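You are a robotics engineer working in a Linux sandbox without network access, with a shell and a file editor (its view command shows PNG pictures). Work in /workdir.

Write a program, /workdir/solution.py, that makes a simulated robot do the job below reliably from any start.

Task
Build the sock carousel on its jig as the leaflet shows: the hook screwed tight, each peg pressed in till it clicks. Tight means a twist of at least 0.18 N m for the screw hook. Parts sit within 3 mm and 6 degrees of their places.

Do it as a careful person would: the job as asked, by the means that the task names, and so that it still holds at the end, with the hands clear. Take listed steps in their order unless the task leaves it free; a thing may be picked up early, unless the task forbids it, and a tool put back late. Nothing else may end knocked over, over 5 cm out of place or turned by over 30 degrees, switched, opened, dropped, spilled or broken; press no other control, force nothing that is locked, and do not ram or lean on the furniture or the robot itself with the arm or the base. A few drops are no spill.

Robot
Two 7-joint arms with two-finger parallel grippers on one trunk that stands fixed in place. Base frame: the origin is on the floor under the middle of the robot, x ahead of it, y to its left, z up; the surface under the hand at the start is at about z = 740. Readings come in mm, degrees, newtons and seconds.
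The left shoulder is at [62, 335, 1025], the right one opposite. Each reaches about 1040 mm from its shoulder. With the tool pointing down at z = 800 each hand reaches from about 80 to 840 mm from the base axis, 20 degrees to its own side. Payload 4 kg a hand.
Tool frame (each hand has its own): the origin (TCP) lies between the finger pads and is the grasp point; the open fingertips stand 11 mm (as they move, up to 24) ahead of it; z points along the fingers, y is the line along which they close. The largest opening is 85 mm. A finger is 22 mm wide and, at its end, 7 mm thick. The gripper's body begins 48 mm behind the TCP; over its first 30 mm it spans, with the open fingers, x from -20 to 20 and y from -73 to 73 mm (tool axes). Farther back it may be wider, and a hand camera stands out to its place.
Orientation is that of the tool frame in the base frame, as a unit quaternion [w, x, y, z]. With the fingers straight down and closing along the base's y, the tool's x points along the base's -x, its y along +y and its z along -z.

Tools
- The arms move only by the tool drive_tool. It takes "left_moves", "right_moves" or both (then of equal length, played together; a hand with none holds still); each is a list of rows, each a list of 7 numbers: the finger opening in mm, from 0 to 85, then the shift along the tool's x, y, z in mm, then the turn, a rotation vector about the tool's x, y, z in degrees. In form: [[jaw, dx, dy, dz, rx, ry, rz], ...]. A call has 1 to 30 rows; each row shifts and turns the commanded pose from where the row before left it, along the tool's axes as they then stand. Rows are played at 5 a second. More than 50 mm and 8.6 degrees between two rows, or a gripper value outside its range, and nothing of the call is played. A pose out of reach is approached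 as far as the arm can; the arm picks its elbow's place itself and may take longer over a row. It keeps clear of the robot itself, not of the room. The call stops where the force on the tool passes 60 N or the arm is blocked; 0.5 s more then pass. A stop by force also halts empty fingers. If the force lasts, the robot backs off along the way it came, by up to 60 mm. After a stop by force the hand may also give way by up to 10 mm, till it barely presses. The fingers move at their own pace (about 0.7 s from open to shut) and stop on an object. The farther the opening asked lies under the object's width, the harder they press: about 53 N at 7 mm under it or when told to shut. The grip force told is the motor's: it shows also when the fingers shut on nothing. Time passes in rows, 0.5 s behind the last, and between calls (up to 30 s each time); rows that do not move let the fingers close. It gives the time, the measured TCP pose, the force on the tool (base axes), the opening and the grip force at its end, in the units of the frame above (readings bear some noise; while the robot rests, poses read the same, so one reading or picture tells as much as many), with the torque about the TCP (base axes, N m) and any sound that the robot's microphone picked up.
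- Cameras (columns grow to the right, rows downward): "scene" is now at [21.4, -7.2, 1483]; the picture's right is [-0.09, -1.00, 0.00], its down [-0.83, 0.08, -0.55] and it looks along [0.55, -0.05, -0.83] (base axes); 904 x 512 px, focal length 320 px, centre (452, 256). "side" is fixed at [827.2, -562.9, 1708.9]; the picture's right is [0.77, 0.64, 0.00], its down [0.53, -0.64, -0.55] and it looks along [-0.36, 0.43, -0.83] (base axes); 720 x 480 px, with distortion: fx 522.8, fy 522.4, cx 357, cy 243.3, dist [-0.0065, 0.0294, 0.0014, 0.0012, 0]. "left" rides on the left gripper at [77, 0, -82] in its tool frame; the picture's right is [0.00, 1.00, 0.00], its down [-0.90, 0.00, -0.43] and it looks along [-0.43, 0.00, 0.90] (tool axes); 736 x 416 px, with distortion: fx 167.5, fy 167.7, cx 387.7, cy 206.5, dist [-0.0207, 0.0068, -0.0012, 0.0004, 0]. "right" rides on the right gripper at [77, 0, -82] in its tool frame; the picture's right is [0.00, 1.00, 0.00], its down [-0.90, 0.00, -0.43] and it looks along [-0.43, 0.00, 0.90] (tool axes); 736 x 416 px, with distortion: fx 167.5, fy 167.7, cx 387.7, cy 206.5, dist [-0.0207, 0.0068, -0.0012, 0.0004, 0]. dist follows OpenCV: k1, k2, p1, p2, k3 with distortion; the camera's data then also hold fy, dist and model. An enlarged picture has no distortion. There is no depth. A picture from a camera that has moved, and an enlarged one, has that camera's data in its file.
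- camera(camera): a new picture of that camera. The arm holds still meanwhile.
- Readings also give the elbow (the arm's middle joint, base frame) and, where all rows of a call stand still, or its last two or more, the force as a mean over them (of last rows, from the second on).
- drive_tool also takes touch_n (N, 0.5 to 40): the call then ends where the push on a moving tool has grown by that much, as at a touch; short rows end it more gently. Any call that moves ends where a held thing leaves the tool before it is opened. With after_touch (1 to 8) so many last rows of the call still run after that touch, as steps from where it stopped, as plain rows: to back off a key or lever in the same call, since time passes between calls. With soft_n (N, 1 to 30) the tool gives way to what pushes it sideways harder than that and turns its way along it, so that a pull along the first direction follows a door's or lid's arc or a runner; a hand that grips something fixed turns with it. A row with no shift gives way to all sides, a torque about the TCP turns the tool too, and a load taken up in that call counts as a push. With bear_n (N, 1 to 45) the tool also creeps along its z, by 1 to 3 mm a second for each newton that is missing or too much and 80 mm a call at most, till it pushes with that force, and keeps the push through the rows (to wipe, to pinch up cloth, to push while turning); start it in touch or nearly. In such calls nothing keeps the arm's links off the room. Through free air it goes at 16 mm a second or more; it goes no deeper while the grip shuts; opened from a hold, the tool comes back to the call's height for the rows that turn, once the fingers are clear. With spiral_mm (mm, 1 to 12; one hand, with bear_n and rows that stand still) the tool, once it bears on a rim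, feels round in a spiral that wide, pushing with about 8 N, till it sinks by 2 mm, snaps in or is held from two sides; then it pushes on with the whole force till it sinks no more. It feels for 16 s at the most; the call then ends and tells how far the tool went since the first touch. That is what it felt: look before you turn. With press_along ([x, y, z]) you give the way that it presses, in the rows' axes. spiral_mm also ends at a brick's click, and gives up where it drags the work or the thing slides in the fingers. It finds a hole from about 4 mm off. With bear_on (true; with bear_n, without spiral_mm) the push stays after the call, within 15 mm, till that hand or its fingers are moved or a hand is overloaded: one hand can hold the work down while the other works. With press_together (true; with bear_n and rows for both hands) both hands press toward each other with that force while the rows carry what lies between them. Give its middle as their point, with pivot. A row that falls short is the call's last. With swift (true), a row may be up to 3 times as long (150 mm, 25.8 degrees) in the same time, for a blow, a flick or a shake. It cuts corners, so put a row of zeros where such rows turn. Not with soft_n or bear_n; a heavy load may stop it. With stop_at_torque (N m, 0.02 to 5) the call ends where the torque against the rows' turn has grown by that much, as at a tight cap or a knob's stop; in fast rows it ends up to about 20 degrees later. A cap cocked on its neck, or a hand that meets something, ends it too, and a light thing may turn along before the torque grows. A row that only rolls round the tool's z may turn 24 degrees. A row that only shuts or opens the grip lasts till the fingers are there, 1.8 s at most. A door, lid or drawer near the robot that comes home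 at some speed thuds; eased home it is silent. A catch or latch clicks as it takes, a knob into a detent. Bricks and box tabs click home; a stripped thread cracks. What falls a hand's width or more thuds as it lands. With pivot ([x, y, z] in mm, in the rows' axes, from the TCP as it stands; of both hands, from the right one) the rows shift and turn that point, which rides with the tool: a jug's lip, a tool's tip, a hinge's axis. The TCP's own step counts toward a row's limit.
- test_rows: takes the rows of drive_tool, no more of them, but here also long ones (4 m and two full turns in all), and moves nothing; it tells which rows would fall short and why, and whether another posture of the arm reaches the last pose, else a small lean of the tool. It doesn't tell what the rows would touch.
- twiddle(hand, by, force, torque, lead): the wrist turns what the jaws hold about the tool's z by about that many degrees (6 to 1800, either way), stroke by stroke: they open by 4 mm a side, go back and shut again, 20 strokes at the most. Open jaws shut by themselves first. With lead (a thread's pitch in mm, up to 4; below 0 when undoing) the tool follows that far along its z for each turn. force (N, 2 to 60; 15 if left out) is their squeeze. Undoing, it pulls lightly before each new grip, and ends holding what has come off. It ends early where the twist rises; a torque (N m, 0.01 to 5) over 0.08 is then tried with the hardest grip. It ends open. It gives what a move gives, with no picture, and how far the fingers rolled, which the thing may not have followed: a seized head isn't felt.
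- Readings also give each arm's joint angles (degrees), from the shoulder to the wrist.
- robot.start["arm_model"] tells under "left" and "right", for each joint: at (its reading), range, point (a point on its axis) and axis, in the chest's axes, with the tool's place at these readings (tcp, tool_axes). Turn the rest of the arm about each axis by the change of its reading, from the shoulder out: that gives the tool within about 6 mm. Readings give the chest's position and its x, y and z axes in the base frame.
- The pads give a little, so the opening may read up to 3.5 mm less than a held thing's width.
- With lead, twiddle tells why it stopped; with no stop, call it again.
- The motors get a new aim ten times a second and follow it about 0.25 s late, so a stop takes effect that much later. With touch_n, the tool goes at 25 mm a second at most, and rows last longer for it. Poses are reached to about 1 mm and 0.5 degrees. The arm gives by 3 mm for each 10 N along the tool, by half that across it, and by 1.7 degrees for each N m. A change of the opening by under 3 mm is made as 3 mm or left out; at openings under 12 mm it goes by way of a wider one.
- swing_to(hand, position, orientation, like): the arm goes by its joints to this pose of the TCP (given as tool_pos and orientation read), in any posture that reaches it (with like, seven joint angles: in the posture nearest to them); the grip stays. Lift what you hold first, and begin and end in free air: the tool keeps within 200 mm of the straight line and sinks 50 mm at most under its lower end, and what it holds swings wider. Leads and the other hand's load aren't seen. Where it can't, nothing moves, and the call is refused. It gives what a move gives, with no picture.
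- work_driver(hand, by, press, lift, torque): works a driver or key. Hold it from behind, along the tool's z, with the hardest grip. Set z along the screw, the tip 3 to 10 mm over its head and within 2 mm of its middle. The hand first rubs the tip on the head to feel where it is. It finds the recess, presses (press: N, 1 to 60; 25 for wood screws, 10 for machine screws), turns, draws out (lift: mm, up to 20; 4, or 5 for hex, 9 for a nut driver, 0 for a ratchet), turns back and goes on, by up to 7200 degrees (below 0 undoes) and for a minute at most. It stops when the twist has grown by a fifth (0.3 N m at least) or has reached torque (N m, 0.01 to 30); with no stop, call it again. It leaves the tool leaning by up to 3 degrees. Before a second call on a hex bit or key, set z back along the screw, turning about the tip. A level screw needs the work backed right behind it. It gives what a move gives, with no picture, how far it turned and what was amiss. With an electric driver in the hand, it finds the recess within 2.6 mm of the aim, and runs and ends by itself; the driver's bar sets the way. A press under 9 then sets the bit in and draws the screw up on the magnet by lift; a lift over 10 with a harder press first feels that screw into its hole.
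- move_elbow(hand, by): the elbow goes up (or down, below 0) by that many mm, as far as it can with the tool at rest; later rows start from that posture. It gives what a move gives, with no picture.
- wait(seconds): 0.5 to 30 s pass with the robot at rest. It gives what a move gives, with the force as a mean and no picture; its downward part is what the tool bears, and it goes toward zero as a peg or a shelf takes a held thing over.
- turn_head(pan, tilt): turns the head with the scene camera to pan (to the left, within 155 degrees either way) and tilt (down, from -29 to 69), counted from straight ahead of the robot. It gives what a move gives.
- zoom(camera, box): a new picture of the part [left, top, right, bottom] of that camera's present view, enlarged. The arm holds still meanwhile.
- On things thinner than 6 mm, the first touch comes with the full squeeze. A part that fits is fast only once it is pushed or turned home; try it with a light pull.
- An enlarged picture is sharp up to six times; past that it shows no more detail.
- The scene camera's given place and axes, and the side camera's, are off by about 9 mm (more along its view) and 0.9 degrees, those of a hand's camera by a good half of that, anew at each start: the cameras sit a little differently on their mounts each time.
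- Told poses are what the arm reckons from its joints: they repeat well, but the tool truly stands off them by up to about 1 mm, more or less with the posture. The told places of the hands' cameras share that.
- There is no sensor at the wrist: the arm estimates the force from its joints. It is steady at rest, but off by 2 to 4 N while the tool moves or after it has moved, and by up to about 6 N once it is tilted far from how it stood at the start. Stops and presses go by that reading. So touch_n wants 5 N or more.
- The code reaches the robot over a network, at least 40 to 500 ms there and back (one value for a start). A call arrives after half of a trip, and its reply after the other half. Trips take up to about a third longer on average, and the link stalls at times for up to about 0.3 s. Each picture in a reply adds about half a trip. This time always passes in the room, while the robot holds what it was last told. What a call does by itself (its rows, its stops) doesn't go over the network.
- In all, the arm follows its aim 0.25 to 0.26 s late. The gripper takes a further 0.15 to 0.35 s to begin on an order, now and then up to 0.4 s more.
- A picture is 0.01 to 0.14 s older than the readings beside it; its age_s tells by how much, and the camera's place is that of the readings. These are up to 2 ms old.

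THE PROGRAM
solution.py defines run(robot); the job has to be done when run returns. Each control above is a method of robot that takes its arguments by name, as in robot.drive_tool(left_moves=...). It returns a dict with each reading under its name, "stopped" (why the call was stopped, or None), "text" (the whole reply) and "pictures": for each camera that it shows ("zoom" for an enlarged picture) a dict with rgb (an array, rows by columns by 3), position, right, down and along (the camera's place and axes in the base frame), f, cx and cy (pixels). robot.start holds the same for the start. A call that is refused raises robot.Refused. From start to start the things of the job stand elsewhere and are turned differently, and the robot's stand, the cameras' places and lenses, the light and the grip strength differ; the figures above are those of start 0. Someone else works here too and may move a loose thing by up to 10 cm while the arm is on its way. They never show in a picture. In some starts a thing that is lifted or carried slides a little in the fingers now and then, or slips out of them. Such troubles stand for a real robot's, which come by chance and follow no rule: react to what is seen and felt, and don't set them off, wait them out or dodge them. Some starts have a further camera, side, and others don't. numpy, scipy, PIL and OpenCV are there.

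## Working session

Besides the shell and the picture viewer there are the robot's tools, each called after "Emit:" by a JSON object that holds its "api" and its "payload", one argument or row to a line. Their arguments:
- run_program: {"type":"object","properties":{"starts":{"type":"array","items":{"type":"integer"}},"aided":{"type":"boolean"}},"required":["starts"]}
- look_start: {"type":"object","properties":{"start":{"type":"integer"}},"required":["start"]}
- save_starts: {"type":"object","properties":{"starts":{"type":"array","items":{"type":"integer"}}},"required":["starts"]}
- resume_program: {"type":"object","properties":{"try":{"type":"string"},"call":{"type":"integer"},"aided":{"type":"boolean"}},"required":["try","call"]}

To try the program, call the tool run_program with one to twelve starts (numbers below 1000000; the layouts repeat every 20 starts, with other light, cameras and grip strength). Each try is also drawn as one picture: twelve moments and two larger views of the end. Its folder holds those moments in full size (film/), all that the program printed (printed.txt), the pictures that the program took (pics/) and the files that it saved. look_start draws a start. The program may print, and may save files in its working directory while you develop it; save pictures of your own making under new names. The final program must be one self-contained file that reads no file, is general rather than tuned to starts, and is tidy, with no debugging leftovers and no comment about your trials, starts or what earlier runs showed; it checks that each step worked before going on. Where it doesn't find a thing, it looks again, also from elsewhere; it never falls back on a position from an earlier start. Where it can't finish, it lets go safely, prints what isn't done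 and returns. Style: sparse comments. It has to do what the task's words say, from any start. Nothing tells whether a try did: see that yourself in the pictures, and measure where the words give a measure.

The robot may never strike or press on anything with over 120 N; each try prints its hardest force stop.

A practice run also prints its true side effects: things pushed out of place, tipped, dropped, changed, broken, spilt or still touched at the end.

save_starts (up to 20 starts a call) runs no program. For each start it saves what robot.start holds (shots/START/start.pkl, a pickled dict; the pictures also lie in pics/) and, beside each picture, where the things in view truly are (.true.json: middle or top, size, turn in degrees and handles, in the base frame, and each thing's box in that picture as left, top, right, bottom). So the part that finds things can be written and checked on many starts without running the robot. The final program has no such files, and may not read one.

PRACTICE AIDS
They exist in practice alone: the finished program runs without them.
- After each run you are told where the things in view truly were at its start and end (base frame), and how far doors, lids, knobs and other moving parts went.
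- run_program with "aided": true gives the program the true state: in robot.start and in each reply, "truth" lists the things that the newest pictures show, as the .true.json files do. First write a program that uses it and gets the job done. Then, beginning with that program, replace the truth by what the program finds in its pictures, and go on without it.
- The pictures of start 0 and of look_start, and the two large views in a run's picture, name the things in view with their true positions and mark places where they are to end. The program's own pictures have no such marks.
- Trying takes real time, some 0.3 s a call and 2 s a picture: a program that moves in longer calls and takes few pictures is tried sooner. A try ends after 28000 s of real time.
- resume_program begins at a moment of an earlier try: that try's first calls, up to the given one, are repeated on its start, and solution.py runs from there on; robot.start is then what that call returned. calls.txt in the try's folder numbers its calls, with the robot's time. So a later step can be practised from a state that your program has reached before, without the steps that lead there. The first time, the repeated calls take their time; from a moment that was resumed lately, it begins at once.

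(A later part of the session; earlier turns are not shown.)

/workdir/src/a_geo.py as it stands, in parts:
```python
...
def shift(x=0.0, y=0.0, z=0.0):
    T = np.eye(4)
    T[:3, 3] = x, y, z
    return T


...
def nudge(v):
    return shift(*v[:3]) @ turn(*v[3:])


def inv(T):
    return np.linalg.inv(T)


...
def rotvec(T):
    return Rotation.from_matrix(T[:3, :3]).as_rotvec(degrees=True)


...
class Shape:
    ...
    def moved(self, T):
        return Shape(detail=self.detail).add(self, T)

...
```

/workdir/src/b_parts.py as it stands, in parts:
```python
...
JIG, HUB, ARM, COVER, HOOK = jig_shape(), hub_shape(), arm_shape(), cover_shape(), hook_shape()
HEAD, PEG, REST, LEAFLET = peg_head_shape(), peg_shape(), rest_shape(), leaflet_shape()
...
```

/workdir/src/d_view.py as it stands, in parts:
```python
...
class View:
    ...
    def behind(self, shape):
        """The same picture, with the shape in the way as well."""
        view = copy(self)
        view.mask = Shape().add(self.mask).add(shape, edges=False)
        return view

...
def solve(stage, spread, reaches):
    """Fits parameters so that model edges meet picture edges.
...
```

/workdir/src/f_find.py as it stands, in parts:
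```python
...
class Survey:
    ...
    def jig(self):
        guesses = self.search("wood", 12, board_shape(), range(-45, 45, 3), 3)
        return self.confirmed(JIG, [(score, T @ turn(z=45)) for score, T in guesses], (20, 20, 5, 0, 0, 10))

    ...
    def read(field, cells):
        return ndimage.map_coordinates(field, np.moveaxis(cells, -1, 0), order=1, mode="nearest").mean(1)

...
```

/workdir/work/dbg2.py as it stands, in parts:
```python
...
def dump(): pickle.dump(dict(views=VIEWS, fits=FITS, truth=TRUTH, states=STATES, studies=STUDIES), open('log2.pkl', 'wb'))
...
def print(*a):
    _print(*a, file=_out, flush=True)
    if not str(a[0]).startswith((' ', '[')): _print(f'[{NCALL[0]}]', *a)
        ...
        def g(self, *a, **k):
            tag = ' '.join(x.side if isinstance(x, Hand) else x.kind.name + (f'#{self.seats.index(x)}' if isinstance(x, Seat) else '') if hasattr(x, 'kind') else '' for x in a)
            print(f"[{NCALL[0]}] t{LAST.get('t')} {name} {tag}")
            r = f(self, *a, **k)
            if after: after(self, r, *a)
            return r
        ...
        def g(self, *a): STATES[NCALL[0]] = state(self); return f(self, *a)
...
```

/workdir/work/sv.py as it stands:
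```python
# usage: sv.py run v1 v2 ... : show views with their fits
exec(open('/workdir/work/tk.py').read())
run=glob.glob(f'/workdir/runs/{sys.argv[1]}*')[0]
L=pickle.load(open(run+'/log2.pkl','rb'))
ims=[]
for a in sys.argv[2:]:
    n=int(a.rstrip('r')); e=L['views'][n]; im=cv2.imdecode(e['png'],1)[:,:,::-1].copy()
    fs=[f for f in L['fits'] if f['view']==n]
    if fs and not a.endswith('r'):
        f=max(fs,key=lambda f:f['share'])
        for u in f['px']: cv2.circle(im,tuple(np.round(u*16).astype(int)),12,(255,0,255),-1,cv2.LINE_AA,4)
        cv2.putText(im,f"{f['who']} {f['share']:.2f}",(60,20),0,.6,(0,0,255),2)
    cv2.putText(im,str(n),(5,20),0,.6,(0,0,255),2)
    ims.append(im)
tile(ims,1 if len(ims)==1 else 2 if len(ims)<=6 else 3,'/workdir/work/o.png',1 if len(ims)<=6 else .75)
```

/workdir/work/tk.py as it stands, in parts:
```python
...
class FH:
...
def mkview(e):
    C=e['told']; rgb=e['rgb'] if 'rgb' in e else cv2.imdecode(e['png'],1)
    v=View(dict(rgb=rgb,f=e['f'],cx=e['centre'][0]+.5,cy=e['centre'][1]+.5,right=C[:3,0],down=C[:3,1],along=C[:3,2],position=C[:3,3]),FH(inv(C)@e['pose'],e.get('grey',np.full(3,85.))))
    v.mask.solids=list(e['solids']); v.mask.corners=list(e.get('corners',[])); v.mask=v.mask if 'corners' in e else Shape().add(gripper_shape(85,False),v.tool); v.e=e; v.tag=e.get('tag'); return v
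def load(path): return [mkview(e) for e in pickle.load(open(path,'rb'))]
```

```bash
cd /workdir && grep -h "mount" runs/0[34]*/trace.txt | wc -l; for d in runs/039* runs/047*; do echo $d; grep -h "mount" $d/trace.txt; done; ls runs/*/log2.pkl
```

```text
147
runs/039_start100
   mount [-2.5   1.48  5.38] rv[0.23 0.62 0.44] jig [-5.01 -6.7  -1.5 ] rv[-0.03  0.03  0.  ]
   mount [3.59 3.31 9.86] rv[-0.03 -0.36 -0.2 ] jig [-5.18 -6.17  0.14] rv[0.02 0.02 0.05]
runs/039_start101
   mount [ 6.01  4.83 -5.35] rv[ 0.28 -0.31  0.17] jig [ 6.6   0.73 -1.73] rv[-0.03 -0.09 -0.04]
   mount [ 3.19 -4.89 -2.77] rv[-0.22  0.09  0.67] jig [ 5.69 -0.42  0.37] rv[-0.18 -0.12 -0.63]
runs/039_start102
   mount [1.03 2.91 5.42] rv[ 0.08 -0.44  0.21] jig [ 5.55  2.36 -1.45] rv[ 0.01 -0.02 -0.37]
   mount [ 7.84 -2.3  -0.51] rv[ 0.07  0.07 -0.14] jig [6.32 2.59 0.31] rv[-0.07 -0.04 -0.7 ]
runs/039_start103
   mount [ 4.57 -1.84 -1.  ] rv[ 0.03 -0.   -0.45] jig [-0.92 -2.14 -1.41] rv[-0.07 -0.02  0.23]
   mount [1.2  3.58 2.87] rv[ 0.26 -0.14 -0.12] jig [-2.03 -2.22 -0.21] rv[-0.   -0.03  0.1 ]
runs/039_start104
   mount [ 1.4  -0.42  1.38] rv[-0.42 -0.11 -0.35] jig [ 1.61  1.78 -1.77] rv[0.05 0.03 0.25]
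   mount [-1.36 -0.56  1.28] rv[-0.07 -0.32  0.14] jig [0.54 1.12 0.49] rv[0.08 0.13 0.31]
runs/039_start105
   mount [-2.13 -0.15 -2.59] rv[-0.21  0.37 -0.71] jig [ 3.87  2.21 -1.38] rv[-0.06 -0.03 -0.28]
   mount [  1.21   0.32 -12.98] rv[-0.17 -0.19  0.22] jig [4.1  2.22 0.67] rv[ 0.    0.01 -0.29]
runs/039_start106
   mount [ 0.91 -4.13  8.42] rv[-0.18 -0.32  0.47] jig [ 3.    1.44 -1.47] rv[ 0.02  0.03 -0.68]
   mount [-0.32 -0.55 -4.38] rv[0.04 0.09 0.64] jig [2.89 0.64 0.47] rv[-0.04  0.08 -0.66]
runs/039_start107
   mount [-3.8  -1.42  3.33] rv[-0.43 -0.12 -0.05] jig [-0.61 -3.95 -1.63] rv[ 0.03 -0.01  0.51]
   mount [ 3.95  3.13 -5.57] rv[ 0.09 -0.01 -0.31] jig [ 1.38 -3.27  0.32] rv[ 0.03 -0.11  0.22]
runs/039_start108
   mount [ 3.57 -1.24  8.7 ] rv[-0.47 -0.73  0.1 ] jig [ 5.41  2.93 -1.51] rv[-0.1  -0.09 -0.4 ]
   mount [-0.46  3.11 -6.01] rv[-0.77  0.96  0.1 ] jig [4.46 2.68 0.01] rv[-0.06 -0.03 -0.38]
runs/039_start109
   mount [ -0.87   1.07 -22.1 ] rv[-0.44 -0.66  0.26] jig [ 5.2  -4.33 -1.46] rv[-0.06 -0.06 -0.14]
   mount [6.4  0.7  1.58] rv[0.28 0.09 0.4 ] jig [ 5.89 -5.06 -0.09] rv[-0.15 -0.15 -0.31]
runs/039_start110
   mount [ 0.64 -3.15  6.16] rv[-0.11 -0.12  0.32] jig [-3.4  -1.73 -0.85] rv[ 0.07 -0.02 -0.28]
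   mount [-3.31  3.03  2.54] rv[0.14 0.21 0.26] jig [-2.65 -1.47  0.49] rv[ 0.09 -0.07 -0.15]
runs/039_start111
   mount [-0.37 -3.74  5.11] rv[ 0.25 -0.45 -0.53] jig [ 0.79 -4.15 -2.3 ] rv[-0.08  0.08  0.4 ]
   mount [-1.73  0.8  -3.05] rv[ 0.03 -0.27 -0.19] jig [ 1.23 -4.35 -0.34] rv[-0.17  0.02  0.05]
runs/047_start101
   mount [ 6.15  4.88 -5.34] rv[ 0.27 -0.33  0.29] jig [-2.36  3.01 -1.51] rv[-0.02 -0.07 -0.45]
   mount [ 3.08 -4.53 -3.39] rv[-0.22  0.12  0.54] jig [-3.26  2.15  1.07] rv[-0.12 -0.11 -0.76]
runs/047_start109
   mount [ -2.04   0.97 -13.22] rv[-0.38 -0.39 -0.16] jig [ 5.47 -3.48 -2.  ] rv[-0.04 -0.06  0.41]
   mount [6.79 0.38 1.92] rv[0.23 0.02 0.38] jig [ 6.13 -4.48 -0.63] rv[-0.1  -0.15 -0.26]
runs/047_start210
   mount [ 5.96 -0.34 -3.3 ] rv[-0.06 -0.49  0.  ] jig [-5.22  3.12 -0.75] rv[-0.08  0.04  0.48]
   mount [-7.99  1.77  4.14] rv[ 0.04  0.64 -1.68] jig [-5.92  1.46 -0.17] rv[-0.33 -0.12  1.98]
runs/047_start219
   mount [-3.25  0.09  3.42] rv[ 0.16 -0.1  -0.08] jig [ 3.05 -3.14 -0.85] rv[-0.01  0.03  0.02]
   mount [ 1.64 -2.4  -7.66] rv[-0.58 -0.27  0.29] jig [ 2.15 -2.78 -0.49] rv[-0.01  0.03 -0.23]
runs/047_start221
   mount [ -2.76  -3.16 -10.03] rv[0.36 0.41 0.15] jig [-5.73 -0.4  -1.69] rv[ 0.06 -0.04 -0.55]
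   mount [-3.77  0.3   2.27] rv[ 0.46 -0.39  0.13] jig [-5.64 -1.74  0.2 ] rv[ 0.01 -0.11 -0.6 ]
runs/047_start234
   mount [ 7.45  2.81 -1.28] rv[-0.14 -0.23  0.44] jig [-0.38  0.56 -1.47] rv[-0.    0.17 -0.06]
   mount [-3.99  1.58 -8.89] rv[-0.36  0.35  0.26] jig [-0.75  0.17 -0.01] rv[-0.03  0.12 -0.17]
runs/047_start240
   mount [-1.01 -0.71 -7.  ] rv[-0.09 -0.42  0.18] jig [-9.46  4.44 -1.04] rv[-0.04  0.07 -0.56]
   mount [-10.9    1.4   -5.61] rv[-0.59  0.06  0.49] jig [-9.15  4.5   0.11] rv[-0.01  0.06 -0.5 ]
runs/047_start250
   mount [1.36 6.61 2.97] rv[-0.06  0.14 -0.42] jig [-0.54 -0.02 -2.41] rv[ 0.14 -0.03 -0.22]
   mount [ 2.3  -0.62  2.43] rv[-0.2  -0.09 -0.03] jig [-0.16 -2.67 -0.01] rv[-0.11 -0.02 -0.06]
runs/047_start269
   mount [  1.66   2.86 -12.91] rv[-0.32  0.04 -0.28] jig [11.26 -8.18 -1.64] rv[-0.06 -0.04 -0.11]
   mount [ 4.77 -6.4   5.19] rv[-0.36  1.07  0.61] jig [10.21 -8.59 -0.1 ] rv[-0.15  0.04 -0.28]
runs/047_start273
   mount [ 4.05 -0.64 -1.68] rv[ 0.12 -0.27  0.32] jig [-3.34 -0.07 -1.36] rv[-0.04  0.05 -0.41]
   mount [ 0.16  1.29 -0.61] rv[ 0.25 -0.09 -0.3 ] jig [-3.27 -0.26  0.77] rv[ 0.    0.08 -0.17]
runs/047_start283
   mount [ 0.36  7.57 -0.1 ] rv[ 0.17 -0.13  0.17] jig [-1.07  1.2  -1.48] rv[-0.03  0.1  -0.31]
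   mount [-0.47 -4.64  9.07] rv[ 0.03 -0.28  0.12] jig [-1.07  1.79  0.3 ] rv[-0.06  0.04 -0.19]
runs/047_start298
   mount [  1.93  -2.82 -10.65] rv[-0.55 -0.45 -0.01] jig [-7.42  2.   -1.58] rv[-0.04 -0.01  0.07]
   mount [-3.68  3.57  4.26] rv[-0.   -0.35 -0.23] jig [-8.04  1.13  0.21] rv[-0.12 -0.03  0.04]
runs/022_start0/log2.pkl
runs/023_start0/log2.pkl
runs/024_start0/log2.pkl
runs/026_start0/log2.pkl
runs/027_start0/log2.pkl
runs/031_start1/log2.pkl
runs/031_start2/log2.pkl
runs/031_start3/log2.pkl
runs/031_start4/log2.pkl
runs/031_start5/log2.pkl
runs/031_start6/log2.pkl
runs/031_start7/log2.pkl
runs/031_start8/log2.pkl
runs/032_start10/log2.pkl
runs/032_start11/log2.pkl
runs/032_start12/log2.pkl
runs/032_start13/log2.pkl
runs/032_start15/log2.pkl
runs/032_start17/log2.pkl
runs/032_start18/log2.pkl
runs/032_start19/log2.pkl
runs/032_start4/log2.pkl
runs/032_start5/log2.pkl
runs/032_start7/log2.pkl
runs/032_start9/log2.pkl
runs/033_start0/log2.pkl
runs/033_start11/log2.pkl
runs/033_start14/log2.pkl
runs/033_start16/log2.pkl
runs/033_start17/log2.pkl
runs/033_start18/log2.pkl
runs/033_start19/log2.pkl
runs/033_start21/log2.pkl
runs/033_start22/log2.pkl
runs/033_start5/log2.pkl
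runs/034_start16/log2.pkl
runs/034_start19/log2.pkl
runs/034_start21/log2.pkl
runs/034_start23/log2.pkl
runs/034_start32/log2.pkl
runs/034_start42/log2.pkl
runs/034_start46/log2.pkl
runs/034_start48/log2.pkl
runs/035_start47/log2.pkl
runs/038_start48/log2.pkl
runs/039_start100/log2.pkl
runs/039_start102/log2.pkl
runs/039_start103/log2.pkl
runs/039_start104/log2.pkl
runs/039_start105/log2.pkl
runs/039_start106/log2.pkl
runs/039_start107/log2.pkl
runs/039_start108/log2.pkl
runs/039_start110/log2.pkl
runs/039_start111/log2.pkl
runs/047_start101/log2.pkl
runs/047_start109/log2.pkl
runs/047_start210/log2.pkl
runs/047_start219/log2.pkl
runs/047_start221/log2.pkl
runs/047_start234/log2.pkl
runs/047_start240/log2.pkl
runs/047_start250/log2.pkl
runs/047_start269/log2.pkl
runs/047_start273/log2.pkl
runs/047_start283/log2.pkl
runs/047_start298/log2.pkl
```

```bash
cd /workdir && sed -n 42,66p runs/047_start210/calls.txt | cut -c1-260; cat runs/047_start210/pics/046_zoom.json; ls runs/047_start210/pics | sed -n 29,60p | tr '\n' ' '
```

```text
42 61.5 s test_rows
43 68.1 s drive_tool
44 68.4 s test_rows
45 72.1 s drive_tool
46 72.5 s zoom
47 73.0 s test_rows
48 76.1 s drive_tool
49 76.5 s zoom
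50 77.1 s test_rows
51 79.3 s drive_tool
52 79.7 s zoom
53 80.2 s test_rows
54 82.6 s drive_tool
55 82.9 s zoom
56 83.4 s test_rows
57 85.6 s drive_tool
58 86.0 s zoom
59 86.5 s test_rows
60 88.8 s drive_tool
61 89.2 s zoom
62 89.7 s test_rows
63 92.1 s drive_tool
64 92.5 s zoom
65 96.8 s drive_tool
66 100.5 s drive_tool
{"position": [349.6, 115.0, 1037.1], "right": [0.5298, 0.8481, -0.0044], "down": [0.8445, -0.527, 0.0954], "along": [0.0786, -0.0543, -0.9954], "f": 310.0, "cx": 368.9, "cy": 214.3, "age_s": 0.113}050_zoom.json 050_zoom.png 056_zoom.json 056_zoom.png 060_zoom.json 060_zoom.png 063_zoom.json 063_zoom.png 067_zoom.json 067_zoom.png 070_zoom.json 070_zoom.png 074_zoom.json 074_zoom.png 077_zoom.json 077_zoom.png 088_zoom.json 088_zoom.png 092_zoom.json 092_zoom.png 098_zoom.json 098_zoom.png 101_zoom.json 101_zoom.png 107_zoom.json 107_zoom.png 110_zoom.json 110_zoom.png 114_zoom.json 114_zoom.png 117_zoom.json 117_zoom.png 
```

```bash
cd /workdir && grep -n "locate" runs/047_start210/trace.txt | cut -c1-150; python work/sv.py 047_start210 41 146 43 103
```

```text
23:    v33 locate [ 0.21 -0.15  0.  ] rv[ 0.   -0.    0.03] 0.79 x 0.83
26:    v35 locate [ 0.29 -0.07  0.  ] rv[ 0.   -0.    0.02] 0.77 x 0.84
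40:    v41 locate [ 1.01 -2.39  0.  ] rv[-0.   -0.    0.08] 0.85 x 0.81
146:    v146 locate [-0.16 -0.11  0.  ] rv[-0.   -0.    0.17] 0.32 x 0.37
158:    v159 locate [-0.17  0.26  0.  ] rv[-0.   -0.   -0.91] 0.32 x 0.38
170:    v172 locate [-0.46  0.29  0.  ] rv[-0.   -0.   -0.72] 0.35 x 0.41
182:    v185 locate [-1.66  0.12  0.  ] rv[-0.  -0.  -0.8] 0.28 x 0.36
194:    v198 locate [-0.41  0.4   0.  ] rv[-0.   -0.   -0.79] 0.30 x 0.39
206:    v211 locate [-0.7   0.34  0.  ] rv[-0.   -0.   -0.84] 0.31 x 0.36
218:    v224 locate [-0.55  0.56  0.  ] rv[-0.   -0.   -0.76] 0.31 x 0.36
```

View /workdir/work/o.png

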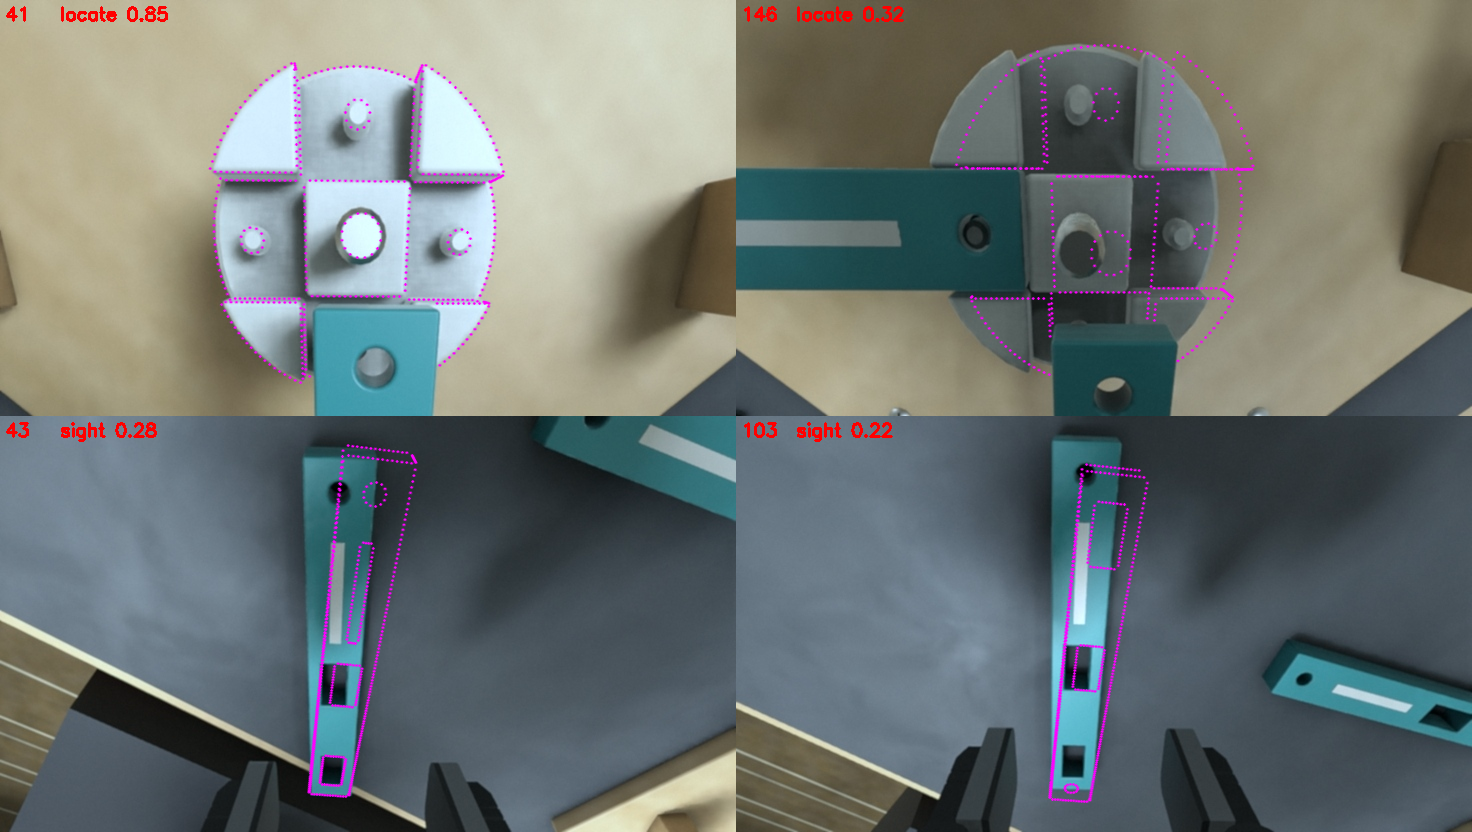

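```bash
cd /workdir && nproc && cat > work/t53.py <<'EOF'
exec(open('/workdir/work/tk.py').read())
import re
from multiprocessing import Pool
cv2.setNumThreads(1)
def job(run):
    try: L=pickle.load(open(run+'/log2.pkl','rb'))
    except Exception as e: return run+' unreadable'
    if not L.get('states'): return run+' no states'
    ss=[L['states'][k] for k in sorted(L['states'])]
    s=next((s for s in ss if all(h['jig'] is not None for h in s['hands'])),None)
    if s is None: return run+' none'
    tr=open(run+'/trace.txt').read()
    out=[]
    for hi,side in enumerate(('left','right')):
        calls=[int(c) for c in re.findall(rf'\[(\d+)\] t\S+ calibrate {side}',tr)]
        if not calls: continue
        c=calls[-1]
        ns=[n for n,e in enumerate(L['views']) if e['call']>c and e['side']==side and np.allclose(e['told'],e['pose'])][:7]
        ns=[n for n in ns if n<ns[0]+7]
        hand=FH(); views=[mkview(L['views'][n]) for n in ns]
        for v in views: v.hand=hand
        views=[v.behind(REST.moved(s['rest'])) for v in views]
        J=s['jig']@shift(3,-2)
        res={}
        for name,(a,b) in dict(old=(1e-3,1e-4),n1=(.5,.1),n2=(.5,.2),n3=(1,.1)).items():
            def stage(v):
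                hand.mount, hand.jig = nudge(v[:6]), J @ nudge(v[6:12])
                return [(view, JIG, hand.jig@nudge(own)) for view,own in zip(views,v[12:].reshape(-1,6))]
            spread = (5, 5, 7, 0.6, 0.6, 0.6, 12, 12, 3, 0.2, 0.2, 3)+(a,a,a,b,b,b)*len(views)
            v,share=solve(stage, spread, (24, 20, 16, 14, 12, 10, 8, 6, 4, 3, 2, 1.5, 1, 0.7, 0.7))
            # judge by held arms and by the hub on its key
            held=[];loc=[]
            for f in L['fits']:
                e=L['views'][f['view']]
                if e['side']!=side: continue
                # the pose that was found, in the camera's frame, is independent of the mount
                Tn=e['told']@hand.mount@inv(e['pose'])@f['T']
                if f['who']=='check_held' and e['gap'] in (19,20,21) and f['share']>.7 and len(f['px'])>250:
                    prev=[g for g in L['fits'] if g['view']==f['view']-1]
                    if prev and prev[0]['who']=='sight': d=inv(f['T0'])@Tn; held.append([d[1,3],rotvec(d)[2]])
                if f['who']=='locate' and f['share']>.6 and abs((inv(s['jig'])@f['T'])[2,3]-70)<4:
                    loc.append(np.linalg.norm((Tn-hand.jig)[:2,3]+0*hand.jig[:2,2]-70*hand.jig[:2,2]))
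            res[name]=dict(mount=hand.mount,jig=hand.jig,share=share,held=held,loc=loc,own=v[12:].reshape(-1,6))
        out.append((run,side,res))
    return out
runs=sorted(os.path.dirname(f) for f in glob.glob('/workdir/runs/0[34]*/log2.pkl'))
with Pool(os.cpu_count()) as p: R=p.map(job,runs,1)
pickle.dump(R,open('/workdir/work/t53.pkl','wb'))
print([r for r in R if isinstance(r,str)])
EOF
OMP_NUM_THREADS=1 OPENBLAS_NUM_THREADS=1 timeout 570 python work/t53.py
```

```text
2multiprocessing.pool.RemoteTraceback: 
"""
Traceback (most recent call last):
  File "/workdir/work/t53.py", line 30, in job
    v,share=solve(stage, spread, (24, 20, 16, 14, 12, 10, 8, 6, 4, 3, 2, 1.5, 1, 0.7, 0.7))
            ~~~~~^^^^^^^^^^^^^^^^^^^^^^^^^^^^^^^^^^^^^^^^^^^^^^^^^^^^^^^^^^^^^^^^^^^^^^^^^^
  File "/workdir/src/d_view.py", line 191, in solve
    weight = np.concatenate([pair[3] for pair in pairs])
ValueError: need at least one array to concatenate
"""

The above exception was the direct cause of the following exception:

Traceback (most recent call last):
  File "/workdir/work/t53.py", line 47, in <module>
    with Pool(os.cpu_count()) as p: R=p.map(job,runs,1)
                                      ~~~~~^^^^^^^^^^^^
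ValueError: need at least one array to concatenate
```

```bash
cd /workdir && python - <<'EOF'
s=open('work/t53.py').read()
s=s.replace("""        hand=FH(); views""","""        if len(ns)<5: continue
        hand=FH(); views""")
s=s.replace("runs=sorted(","""def safe(run):
    try: r=job(run)
    except Exception as e: r=run+' '+repr(e)
    pickle.dump(r,open('/workdir/work/c53/'+os.path.basename(run)+'.pkl','wb')); return r
os.makedirs('/workdir/work/c53',exist_ok=True)
runs=sorted(""").replace("p.map(job,runs,1)","p.map(safe,runs[::-1],1)")
open('work/t53.py','w').write(s)
EOF
cat > work/t54.py <<'EOF'
exec(open('/workdir/work/tk.py').read())
R=[pickle.load(open(f,'rb')) for f in sorted(glob.glob('/workdir/work/c53/*.pkl'))]
print([r for r in R if isinstance(r,str)])
R=[x for r in R if not isinstance(r,str) for x in r]
for name in R[0][2]:
    H=np.array([np.median(r[2][name]['held'],0) for r in R if r[2][name]['held']]); Lc=np.concatenate([r[2][name]['loc'] for r in R])
    print(name,len(H),'held y,rz mean',H.mean(0),'sd',H.std(0),'max',np.abs(H-H.mean(0)).max(0),'loc rms',np.sqrt((Lc**2).mean()).round(2),'max',Lc.max().round(2),'share min',min(r[2][name]['share'] for r in R).round(2), 'own sd', np.vstack([r[2][name]['own'] for r in R]).std(0))
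for r in R:
    o=r[2]['old']
    if o['held'] and (np.abs(np.median(o['held'],0))>(.8,.5)).any() or o['share']<.55:
        print(r[0][-12:],r[1],*[f"{n}: {np.median(x['held'],0) if x['held'] else ''} {x['share']:.2f} {max(x['loc'],default=0):.1f} |" for n,x in r[2].items()])
EOF
OMP_NUM_THREADS=1 OPENBLAS_NUM_THREADS=1 timeout 570 python work/t53.py; python work/t54.py
```

```text
[]
[]
old 83 held y,rz mean [-0.02 -0.01] sd [0.25 0.25] max [1.42 1.47] loc rms 0.68 max 2.66 share min 0.4 own sd [0. 0. 0. 0. 0. 0.]
n1 83 held y,rz mean [-0.02 -0.01] sd [0.12 0.17] max [0.36 0.69] loc rms 0.58 max 1.22 share min 0.63 own sd [0.18 0.18 0.24 0.04 0.04 0.03]
n2 83 held y,rz mean [-0.02 -0.01] sd [0.14 0.17] max [0.38 0.65] loc rms 0.6 max 1.28 share min 0.62 own sd [0.18 0.18 0.25 0.05 0.05 0.03]
n3 83 held y,rz mean [-0.02 -0.01] sd [0.12 0.17] max [0.35 0.71] loc rms 0.58 max 1.27 share min 0.63 own sd [0.19 0.2  0.25 0.04 0.04 0.03]
/033_start11 right old: [-0.22 -0.59] 0.71 0.9 | n1: [-0.04 -0.34] 0.74 1.0 | n2: [-0.05 -0.33] 0.74 1.0 | n3: [-0.04 -0.33] 0.74 1.1 |
/033_start14 right old: [-0.35  0.59] 0.74 0.0 | n1: [-0.36  0.68] 0.74 0.0 | n2: [-0.36  0.64] 0.74 0.0 | n3: [-0.35  0.7 ] 0.74 0.0 |
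/033_start19 left old: [ 0.3  -0.51] 0.71 0.7 | n1: [ 0.27 -0.53] 0.72 0.7 | n2: [ 0.26 -0.56] 0.72 0.7 | n3: [ 0.29 -0.53] 0.72 0.7 |
/033_start21 right old: [0.5  0.54] 0.46 0.7 | n1: [0.04 0.2 ] 0.67 0.7 | n2: [0.08 0.28] 0.67 0.7 | n3: [0.03 0.17] 0.67 0.7 |
/034_start21 right old: [0.56 0.48] 0.47 0.7 | n1: [0.19 0.1 ] 0.67 0.5 | n2: [0.24 0.2 ] 0.67 0.5 | n3: [0.18 0.06] 0.67 0.5 |
047_start210 left old: [-1.44 -1.48] 0.40 2.7 | n1: [-0.2 -0.3] 0.67 1.1 | n2: [-0.25 -0.44] 0.67 1.1 | n3: [-0.13 -0.22] 0.67 1.0 |
```

```bash
cd /workdir && for s in 219 298 234; do echo == $s; awk '/ screw /{p=1} p{print} /Trying again: the hand was stopped while/{exit}' runs/047_start$s/trace.txt | cut -c1-210 | grep -v "check_held\|sight" | tail -22; done
```

```text
== 219
      twist 180 [462.2  -0.2 905.4] F[ 0.8  0.5 -0.3] Tz 0.13 j7 127.0 gap 6.8 elbow [167.0, 44.9, 1316.0]
      twist 180 [462.3  -0.2 905. ] F[ 1.   1.6 -0.5] Tz 0.12 j7 125.2 gap 6.8 elbow [171.0, 55.0, 1322.9]
      twist 180 [462.2  -0.2 904.2] F[0.8 0.9 0. ] Tz -0.03 j7 126.5 gap 6.8 elbow [168.9, 48.9, 1318.1]
      twist 180 [462.4   0.1 902.8] F[ 1.1  2.9 -0.3] Tz -0.01 j7 127.6 gap 6.8 elbow [166.9, 42.0, 1313.0]
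      twist 180 [462.4  -0.2 902.5] F[0.2 1.5 1. ] Tz -0.01 j7 126.1 gap 6.8 elbow [173.1, 52.2, 1320.0]
      [300] t567.5 left [462.4   0.1 902.2] F[1.7, 0.9, 1.0] gap 7 heard None  torque
      twist 180 [462.4   0.1 902.2] F[1.7 0.9 1. ] Tz -0.01 j7 97.5 gap 6.8 elbow [161.0, 25.9, 1298.2]
      twist 4 [462.4   0.2 902.5] F[0.7 0.7 0.7] Tz 0.12 j7 32.4 gap 6.8 elbow [148.8, -26.1, 1232.0]
      twist 40 [463.   -0.  902.1] F[-0.4  2.7 15.7] Tz 0.09 j7 59.9 gap 6.8 elbow [166.9, 43.1, 1313.0]
      twist 4 [463.1  -0.  902.1] F[-1.8  3.2 15.6] Tz 0.04 j7 63.3 gap 6.8 elbow [169.0, 45.9, 1316.0]
      twist 4 [463.1   0.1 902.1] F[-1.   2.7 15.7] Tz 0.05 j7 66.7 gap 6.8 elbow [170.1, 49.1, 1317.9]
      twist 4 [462.6   0.2 901.7] F[-2.6  3.  12.2] Tz 0.04 j7 70.1 gap 7.2 elbow [170.1, 54.0, 1322.1]
      twist 4 [462.7   0.1 901.7] F[-3.9  4.3 14.7] Tz 0.1 j7 73.6 gap 7.2 elbow [173.0, 57.1, 1324.0]
      twist 4 [462.7   0.1 901.7] F[-3.8  4.2 14.6] Tz 0.04 j7 77.1 gap 6.8 elbow [175.0, 60.1, 1326.0]
      twist 4 [462.8   0.1 901.6] F[-2.2  3.9 12.8] Tz 0.11 j7 81.2 gap 6.8 elbow [175.0, 60.1, 1326.0]
      twist 4 [462.8   0.1 901.6] F[-3.5  3.9 13.3] Tz 0.03 j7 84.5 gap 6.8 elbow [177.0, 63.0, 1327.8]
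      twist 4 [462.8   0.1 901.6] F[-3.3  3.9 13.4] Tz 0.03 j7 87.8 gap 6.8 elbow [179.0, 65.9, 1329.9]
      twist 4 [462.8   0.1 901.6] F[-2.8  4.3 13.1] Tz 0.18 j7 91.2 gap 6.8 elbow [179.9, 68.9, 1331.9]
      twist 4 [462.8   0.1 901.6] F[-2.6  3.1 13.5] Tz 0.16 j7 94.6 gap 6.8 elbow [181.8, 72.0, 1334.0]
      [326] t599.7 left [462.5   0.2 901.6] F[3.5, 1.4, -0.8] gap 7 heard None  stopped in row 1 (left hand): the force on the tool passed its limit at 60 N (the readings are from after the stop); the commanded
      twist 4 [462.5   0.2 901.6] F[ 3.5  1.4 -0.8] Tz -0.09 j7 95.2 gap 7.2 elbow [184.0, 73.2, 1334.0]
Trying again: the hand was stopped while it turned the hook.
== 298
      twist 180 [611.9  99.9 906. ] F[ 0.8 -3.6  0.4] Tz 0.24 j7 117.6 gap 6.6 elbow [304.0, 113.1, 1290.0]
      twist 180 [612.2  99.4 905.9] F[-0.1 -4.3  2.1] Tz 0.04 j7 118.2 gap 6.6 elbow [304.0, 107.9, 1286.1]
      twist 180 [612.   99.8 904.9] F[ 1.5 -4.1  1. ] Tz 0.26 j7 119.3 gap 6.6 elbow [303.1, 102.0, 1282.2]
      twist 180 [612.4 100.7 904. ] F[ 0.6 -3.4  0.9] Tz 0.07 j7 120.4 gap 6.6 elbow [302.1, 96.0, 1277.0]
      twist 180 [612.  100.6 903. ] F[ 2.  -2.3  0.2] Tz 0.09 j7 121.4 gap 6.6 elbow [302.1, 91.0, 1272.0]
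      twist 180 [612.2 100.9 902.9] F[ 0.9 -2.7 -0.7] Tz 0.19 j7 122.4 gap 6.6 elbow [301.1, 85.1, 1267.9]
      twist 180 [612.5 100.5 901.6] F[ 0.9 -2.6  0.2] Tz 0.03 j7 123.2 gap 6.6 elbow [301.1, 79.1, 1261.8]
      [338] t527.1 left [612.6 100.3 901.8] F[0.5, -0.9, 1.0] gap 7 heard None  torque
      twist 180 [612.6 100.3 901.8] F[ 0.5 -0.9  1. ] Tz -0.07 j7 89.7 gap 6.6 elbow [299.9, 62.0, 1242.8]
      twist 4 [612.3 100.3 901.9] F[ 0.5 -0.8 -0.9] Tz 0.08 j7 19.4 gap 6.6 elbow [304.1, 39.1, 1206.1]
      twist 40 [613.1 100.  901.7] F[-2.3 -0.2 13. ] Tz 0.17 j7 50.1 gap 6.6 elbow [302.9, 90.1, 1271.0]
      twist 4 [612.8 100.1 901.6] F[-3.   2.7 13.6] Tz 0.07 j7 53.8 gap 6.6 elbow [302.0, 92.9, 1273.9]
      twist 4 [612.9 100.1 901.6] F[-2.1  1.5 12.9] Tz 0.14 j7 57.3 gap 6.6 elbow [302.0, 94.9, 1275.9]
      twist 4 [612.9 100.1 901.6] F[-1.6  1.4 13.5] Tz 0.2 j7 61.2 gap 6.6 elbow [303.0, 97.9, 1278.0]
      twist 4 [612.9 100.  901.6] F[-1.8  0.9 12.4] Tz 0.23 j7 64.6 gap 6.6 elbow [303.0, 99.8, 1279.9]
      twist 4 [613.  100.  901.6] F[-1.1  0.8 13.2] Tz 0.2 j7 68.2 gap 6.6 elbow [303.0, 102.8, 1281.8]
      twist 4 [613.3 100.  901.6] F[-1.   0.9 12.4] Tz 0.19 j7 71.6 gap 6.6 elbow [305.2, 106.1, 1282.9]
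      twist 4 [613.3 100.  901.5] F[-2.7  0.6 13. ] Tz 0.14 j7 75.4 gap 6.6 elbow [304.1, 105.0, 1284.0]
      twist 4 [613.3 100.  901.5] F[-2.6  1.2 12. ] Tz 0.25 j7 79.2 gap 6.6 elbow [305.1, 108.0, 1286.0]
      [360] t548.7 left [612.8 100.2 901.4] F[0.3, 0.7, 0.9] gap 7 heard None  stopped in row 1 (left hand): the force on the tool passed its limit at 60 N (the readings are from after the stop); the commanded 
      twist 4 [612.8 100.2 901.4] F[0.3 0.7 0.9] Tz -0.04 j7 82.3 gap 7.0 elbow [306.1, 110.9, 1287.0]
Trying again: the hand was stopped while it turned the hook.
== 234
      twist 180 [513.4  51.  907.1] F[-1.   3.3 -0.5] Tz 0.1 j7 111.0 gap 6.7 elbow [241.0, 135.2, 1351.0]
      twist 180 [513.   49.9 906.7] F[ 0.5  1.5 -1.8] Tz 0.06 j7 114.8 gap 6.7 elbow [232.9, 117.2, 1343.8]
      twist 180 [513.1  50.9 906. ] F[-0.5  3.3 -0.2] Tz 0.15 j7 123.4 gap 6.7 elbow [217.0, 77.1, 1321.9]
      twist 180 [513.2  50.1 905.6] F[1.  2.5 1. ] Tz 0.1 j7 124.5 gap 6.7 elbow [217.0, 70.0, 1316.1]
      twist 180 [512.6  50.9 904.5] F[-0.2  1.6 -0.7] Tz 0.03 j7 125.7 gap 6.7 elbow [212.9, 63.0, 1311.9]
      twist 180 [513.   50.1 903.8] F[ 0.9  3.  -0.2] Tz -0.02 j7 126.4 gap 6.7 elbow [212.9, 58.0, 1307.0]
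      twist 180 [513.   50.8 902.9] F[ 0.7  2.4 -0.1] Tz 0.13 j7 128.0 gap 6.7 elbow [211.0, 49.9, 1301.0]
      twist 180 [513.   50.6 902.7] F[-0.1  2.9 -0.6] Tz -0.05 j7 126.1 gap 6.7 elbow [214.0, 61.0, 1309.0]
      twist 180 [513.2  50.8 901.8] F[-0.4  1.6  1.6] Tz 0.06 j7 124.3 gap 6.7 elbow [217.9, 71.0, 1316.0]
      twist 180 [513.   50.8 900.7] F[0.2 2.9 0.5] Tz 0.04 j7 125.4 gap 6.7 elbow [216.0, 65.1, 1311.9]
      [283] t534.7 left [513.5  50.9 899.9] F[-1.7, 0.5, -1.0] gap 7 heard None  torque
      twist 180 [513.5  50.9 899.9] F[-1.7  0.5 -1. ] Tz 0.21 j7 122.5 gap 7.0 elbow [221.0, 72.9, 1315.9]
      twist 4 [513.6  51.1 900.1] F[-1.5 -1.6  0.5] Tz 0.03 j7 59.6 gap 7.0 elbow [205.9, 10.0, 1256.1]
      twist 40 [513.8  51.2 899.6] F[-3.7  0.6 13.1] Tz 0.07 j7 86.1 gap 6.7 elbow [224.0, 82.9, 1322.9]
      twist 4 [513.8  51.3 899.5] F[-4.9  1.9 16.1] Tz 0.19 j7 89.6 gap 7.0 elbow [225.0, 86.9, 1326.0]
      twist 4 [513.9  51.3 899.5] F[-4.3  0.4 14.7] Tz 0.13 j7 93.1 gap 7.0 elbow [226.0, 91.2, 1329.1]
      twist 4 [513.9  51.2 899.5] F[-3.1  3.1 14.9] Tz 0.27 j7 96.1 gap 7.0 elbow [227.0, 92.9, 1330.1]
      twist 4 [513.9  51.2 899.5] F[-3.1  2.4 14.2] Tz 0.24 j7 99.6 gap 7.0 elbow [228.1, 97.0, 1332.2]
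      twist 4 [514.   51.2 899.4] F[-2.6  0.5 13.9] Tz 0.28 j7 102.8 gap 7.0 elbow [230.0, 100.0, 1334.0]
      [299] t555.8 left [512.2  48.8 898.4] F[0.9, -0.5, -0.1] gap 7 heard None  stopped in row 1 (left hand): the force on the tool passed its limit at 60 N (the readings are from after the stop); the commande
      twist 4 [512.2  48.8 898.4] F[ 0.9 -0.5 -0.1] Tz 0.16 j7 104.6 gap 6.7 elbow [233.0, 100.9, 1333.1]
Trying again: the hand was stopped while it turned the hook.
```

```bash
cd /workdir && for s in 219 298 234; do echo == $s; cat runs/047_start$s/printed.txt | cut -c1-300 | tail -12; awk '/Trying again: the hand was stopped while/{p=1} p{print}' runs/047_start$s/trace.txt | cut -c1-170 | grep  "twist\|screw\|torque\|inspect" | head -24; done; grep -c "stopped while it turned" runs/03[2-9]*/trace.txt | grep -v ":0"
```

```text
== 219
[214] Trying again: the hands can't meet to pass the hook.
[328] Trying again: the hand was stopped while it turned the hook.
[791] The carousel is built.
[801] real 1552s robot 1412.4 calls 801 views 147
[400] t722.1 screw left hook#6 
      [404] t731.8 left [462.9   0.8 907.4] F[2.1, 0.2, -0.4] gap 7 heard None  torque
      twist 206 [462.9   0.8 907.4] F[ 2.1  0.2 -0.4] Tz -0.08 j7 -59.9 gap 6.8 elbow [149.1, -11.9, 1253.0]
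      twist 180 [463.    0.5 908.2] F[0.4 1.5 0.3] Tz 0.09 j7 47.6 gap 62.0 elbow [362.0, 281.9, 1313.9]
      twist 4 [461.4   0.6 907.9] F[-1.   2.1 -0.9] Tz -0.06 j7 4.6 gap 6.8 elbow [249.0, 174.9, 1367.0]
      twist 40 [462.5   0.8 907.2] F[-5.5  4.7 13.5] Tz 0.08 j7 28.4 gap 6.8 elbow [303.0, 231.9, 1354.0]
      twist 4 [462.5   0.9 907.2] F[-4.7  4.5 14.5] Tz 0.14 j7 31.7 gap 6.8 elbow [304.0, 234.0, 1354.1]
      twist 4 [462.6   0.8 907.1] F[-4.6  5.4 14.4] Tz 0.24 j7 35.3 gap 6.8 elbow [305.9, 236.0, 1353.0]
      twist 4 [462.7   0.9 907.1] F[-3.8  4.6 15.4] Tz 0.06 j7 38.7 gap 6.8 elbow [307.9, 238.0, 1351.9]
      twist 4 [462.8   0.8 907.1] F[-4.3  4.9 15.6] Tz 0.19 j7 41.9 gap 6.8 elbow [309.8, 240.1, 1351.0]
      twist 4 [462.9   0.8 907.1] F[-4.9  5.2 15.3] Tz 0.25 j7 45.6 gap 6.8 elbow [312.2, 241.9, 1350.1]
      twist 4 [463.    0.8 907.1] F[-4.1  5.4 15. ] Tz 0.27 j7 48.9 gap 6.8 elbow [314.0, 243.9, 1348.8]
      twist 4 [463.    0.8 907.1] F[-2.7  4.  14.4] Tz 0.2 j7 52.2 gap 6.8 elbow [316.0, 245.9, 1347.7]
      twist 4 [463.2   0.6 906.7] F[-3.1  4.5 11.9] Tz 0.1 j7 55.9 gap 6.8 elbow [318.0, 247.9, 1346.9]
      twist 4 [463.2   0.6 906.7] F[-1.8  3.9 12.5] Tz 0.21 j7 59.1 gap 6.8 elbow [320.0, 250.0, 1346.1]
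      twist 4 [463.3   0.5 906.7] F[-1.3  3.5 13.5] Tz 0.3 j7 62.5 gap 6.8 elbow [322.1, 252.0, 1344.8]
      twist 4 [463.5   0.4 906.7] F[-1.6  3.7 14. ] Tz 0.28 j7 65.8 gap 6.8 elbow [323.9, 254.0, 1343.1]
      twist 4 [463.6   0.3 906.7] F[-2.2  3.8 13.3] Tz 0.36 j7 69.5 gap 6.8 elbow [327.1, 255.9, 1341.8]
      twist 4 [463.7   0.2 906.7] F[-1.6  4.2 12.3] Tz 0.35 j7 72.9 gap 6.8 elbow [329.0, 256.8, 1340.1]
      twist 4 [463.7  -0.  906.7] F[-1.7  4.5 11.9] Tz 0.33 j7 76.1 gap 6.8 elbow [331.0, 259.0, 1338.9]
      twist 4 [463.7  -0.  906.7] F[-0.8  3.1 11.1] Tz 0.38 j7 79.7 gap 6.8 elbow [333.1, 260.9, 1338.0]
      twist 4 [463.8  -0.1 906.7] F[-0.8  2.8 12.4] Tz 0.41 j7 83.0 gap 6.8 elbow [335.0, 262.0, 1336.0]
      twist 4 [463.8  -0.3 906.7] F[ 0.5  2.9 12.3] Tz 0.49 j7 86.7 gap 6.8 elbow [337.2, 263.9, 1334.0]
      twist 4 [463.9  -0.4 906.7] F[ 0.2  2.3 12.1] Tz 0.66 j7 90.1 gap 6.8 elbow [340.0, 266.1, 1333.0]
== 298
[113] Trying again: the arm has slipped in or out of the left hand.
[362] Trying again: the hand was stopped while it turned the hook.
[993] The carousel is built.
[1003] real 1637s robot 1417.4 calls 1003 views 189
[434] t645.9 screw left hook#6 
      [438] t654.8 left [612.3  99.5 910.4] F[-0.5, -0.8, 0.7] gap 6 heard None  torque
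      twist 214 [612.3  99.5 910.4] F[-0.5 -0.8  0.7] Tz -0.33 j7 -49.4 gap 6.2 elbow [301.1, 65.0, 1244.9]
      twist 180 [612.3  99.  910.2] F[-1.  -0.7 -0.1] Tz 0.16 j7 71.2 gap 61.6 elbow [422.1, 347.9, 1239.2]
      twist 4 [613.1  98.9 910.4] F[ 0.6 -0.3  0.1] Tz 0.13 j7 20.9 gap 6.6 elbow [350.0, 245.0, 1318.0]
      twist 40 [613.   98.2 910. ] F[-1.   1.9  9.7] Tz 0.25 j7 47.5 gap 6.6 elbow [384.9, 303.9, 1291.1]
      twist 4 [612.8  98.2 910. ] F[-2.2  1.1 11.2] Tz 0.3 j7 51.0 gap 6.6 elbow [386.0, 306.1, 1290.0]
      twist 4 [612.8  98.2 910. ] F[-1.8  0.2 11.1] Tz 0.27 j7 54.5 gap 6.6 elbow [387.2, 307.1, 1289.0]
      twist 4 [612.7  98.2 910. ] F[-1.  -0.8 12.7] Tz 0.28 j7 58.0 gap 6.6 elbow [387.0, 309.2, 1288.0]
      twist 4 [612.6  98.3 910. ] F[-2.2  1.2 13.1] Tz 0.34 j7 61.6 gap 6.6 elbow [388.0, 311.1, 1287.0]
      twist 4 [612.6  98.3 910. ] F[-1.8  0.1 11.6] Tz 0.41 j7 65.2 gap 6.6 elbow [389.0, 312.1, 1285.9]
      twist 4 [612.6  98.5 909.8] F[-1.5  1.3 11.4] Tz 0.41 j7 69.1 gap 6.6 elbow [390.0, 314.0, 1285.0]
      twist 4 [612.5  98.5 909.8] F[-2.1  0.2 12.4] Tz 0.42 j7 72.7 gap 6.6 elbow [391.0, 315.9, 1284.0]
      twist 4 [612.5  98.6 909.8] F[-2.6  1.4 12.4] Tz 0.42 j7 76.3 gap 6.6 elbow [391.9, 317.0, 1282.9]
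      twist 4 [612.5  98.5 909.8] F[-2.4 -0.2 11.4] Tz 0.39 j7 79.7 gap 6.6 elbow [393.0, 318.1, 1280.9]
      twist 4 [612.4  98.6 909.8] F[-3.3  0.3 11.1] Tz 0.47 j7 83.5 gap 6.6 elbow [393.9, 320.0, 1280.1]
      twist 4 [612.4  98.7 909.8] F[-1.9  0.5 12.2] Tz 0.54 j7 87.1 gap 6.6 elbow [395.1, 322.0, 1279.0]
      twist 4 [612.3  98.8 909.8] F[-1.  -0.3 11.7] Tz 0.4 j7 90.7 gap 6.6 elbow [396.0, 322.9, 1278.0]
      twist 4 [612.3  98.8 909.8] F[-2.4  2.8 12.7] Tz 0.6 j7 94.4 gap 6.6 elbow [397.0, 324.0, 1275.9]
      twist 4 [612.3  98.9 909.8] F[-3.4  1.8 13. ] Tz 0.5 j7 98.2 gap 6.6 elbow [398.0, 326.1, 1275.1]
      twist 4 [612.3  99.  909.8] F[-3.1  2.  11.9] Tz 0.67 j7 101.2 gap 6.6 elbow [402.0, 330.1, 1271.0]
      twist 4 [612.1  98.9 909.7] F[-2.5  2.  11.4] Tz 0.75 j7 104.6 gap 6.6 elbow [402.1, 331.0, 1269.7]
      twist 4 [612.1  99.  909.7] F[-2.6  1.1 12.1] Tz 0.72 j7 108.2 gap 6.6 elbow [403.1, 333.0, 1268.1]
      twist 4 [612.   99.2 909.7] F[-3.6  2.6 12.4] Tz 0.68 j7 111.9 gap 6.6 elbow [404.0, 335.0, 1267.0]
== 234
[301] Trying again: the hand was stopped while it turned the hook.
[747] The carousel is built.
[757] real 1487s robot 1346.2 calls 757 views 147
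[373] t679.9 screw left hook#6 
      [374] t681.5 left [512.7  50.  909.5] F[-0.4, 0.2, 1.1] gap 7 heard None  torque
      twist 197 [512.7  50.  909.5] F[-0.4  0.2  1.1] Tz -0.3 j7 -45.5 gap 6.7 elbow [207.0, 37.0, 1289.0]
      twist 180 [512.1  49.8 909.2] F[-0.6 -0.5 -0.7] Tz -0.05 j7 61.9 gap 62.4 elbow [401.1, 341.1, 1270.9]
      twist 4 [512.9  49.  909.4] F[-0.8 -2.1 -0.5] Tz -0.04 j7 17.8 gap 6.7 elbow [297.0, 231.0, 1359.0]
      twist 40 [513.   49.  909.1] F[-3.8  0.7 13.2] Tz 0.12 j7 41.4 gap 6.7 elbow [347.0, 293.1, 1330.9]
      twist 4 [513.  49. 909.] F[-4.   1.9 14.2] Tz 0.22 j7 44.8 gap 6.7 elbow [349.1, 295.0, 1328.9]
      twist 4 [513.  49. 909.] F[-3.2  0.1 12.4] Tz 0.15 j7 48.2 gap 6.7 elbow [350.3, 297.1, 1327.9]
      twist 4 [513.  49. 909.] F[-3.   1.7 12.2] Tz 0.15 j7 51.8 gap 6.7 elbow [352.0, 298.9, 1326.1]
      twist 4 [512.9  49.  908.9] F[-4.4  3.4 11.9] Tz 0.29 j7 55.3 gap 6.7 elbow [353.9, 300.9, 1325.3]
      twist 4 [512.9  49.1 908.9] F[-4.3  0.8 14. ] Tz 0.29 j7 58.8 gap 6.7 elbow [356.1, 302.0, 1322.8]
      twist 4 [512.9  49.3 908.8] F[-3.7  1.4 12.7] Tz 0.37 j7 62.2 gap 6.7 elbow [356.9, 304.9, 1322.1]
      twist 4 [512.9  49.2 908.8] F[-5.5  2.4 13.8] Tz 0.24 j7 65.6 gap 6.7 elbow [359.0, 307.0, 1320.0]
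      twist 4 [512.9  49.2 908.8] F[-4.8  3.2 14.4] Tz 0.56 j7 69.2 gap 6.7 elbow [361.0, 308.9, 1317.9]
      twist 4 [512.9  49.2 908.8] F[-4.6  2.8 14.2] Tz 0.4 j7 72.6 gap 6.7 elbow [362.8, 310.0, 1317.2]
      twist 4 [512.9  49.3 908.8] F[-4.5  2.6 13.8] Tz 0.51 j7 75.8 gap 7.0 elbow [364.0, 311.8, 1315.0]
      twist 4 [512.9  49.3 908.8] F[-4.9  0.5 11.2] Tz 0.59 j7 79.4 gap 7.0 elbow [366.1, 314.0, 1314.0]
      twist 4 [512.8  49.3 908.8] F[-3.8  1.5 12.2] Tz 0.65 j7 82.8 gap 7.0 elbow [367.1, 316.0, 1311.9]
      twist 4 [512.8  49.3 908.8] F[-5.8  3.  12.9] Tz 0.75 j7 86.3 gap 7.0 elbow [369.0, 318.0, 1311.0]
    v86 inspect [-0.59  0.19 -2.6 ] rv[-0.06 -0.43  3.73] 0.80 x 0.66
    v92 inspect [0.26 0.17 1.17] rv[-0.5   0.57  0.17] 0.99 x 0.84
    v99 inspect [0.62 0.56 0.64] rv[0.25 0.75 1.05] 1.00 x 0.64
    v106 inspect [ 0.53 -0.37  1.04] rv[0.02 1.2  0.12] 0.99 x 0.45
    v113 inspect [0.19 0.61 0.43] rv[0.34 0.28 1.67] 1.00 x 0.91
runs/034_start16/trace.txt:1
runs/034_start49/trace.txt:1
```

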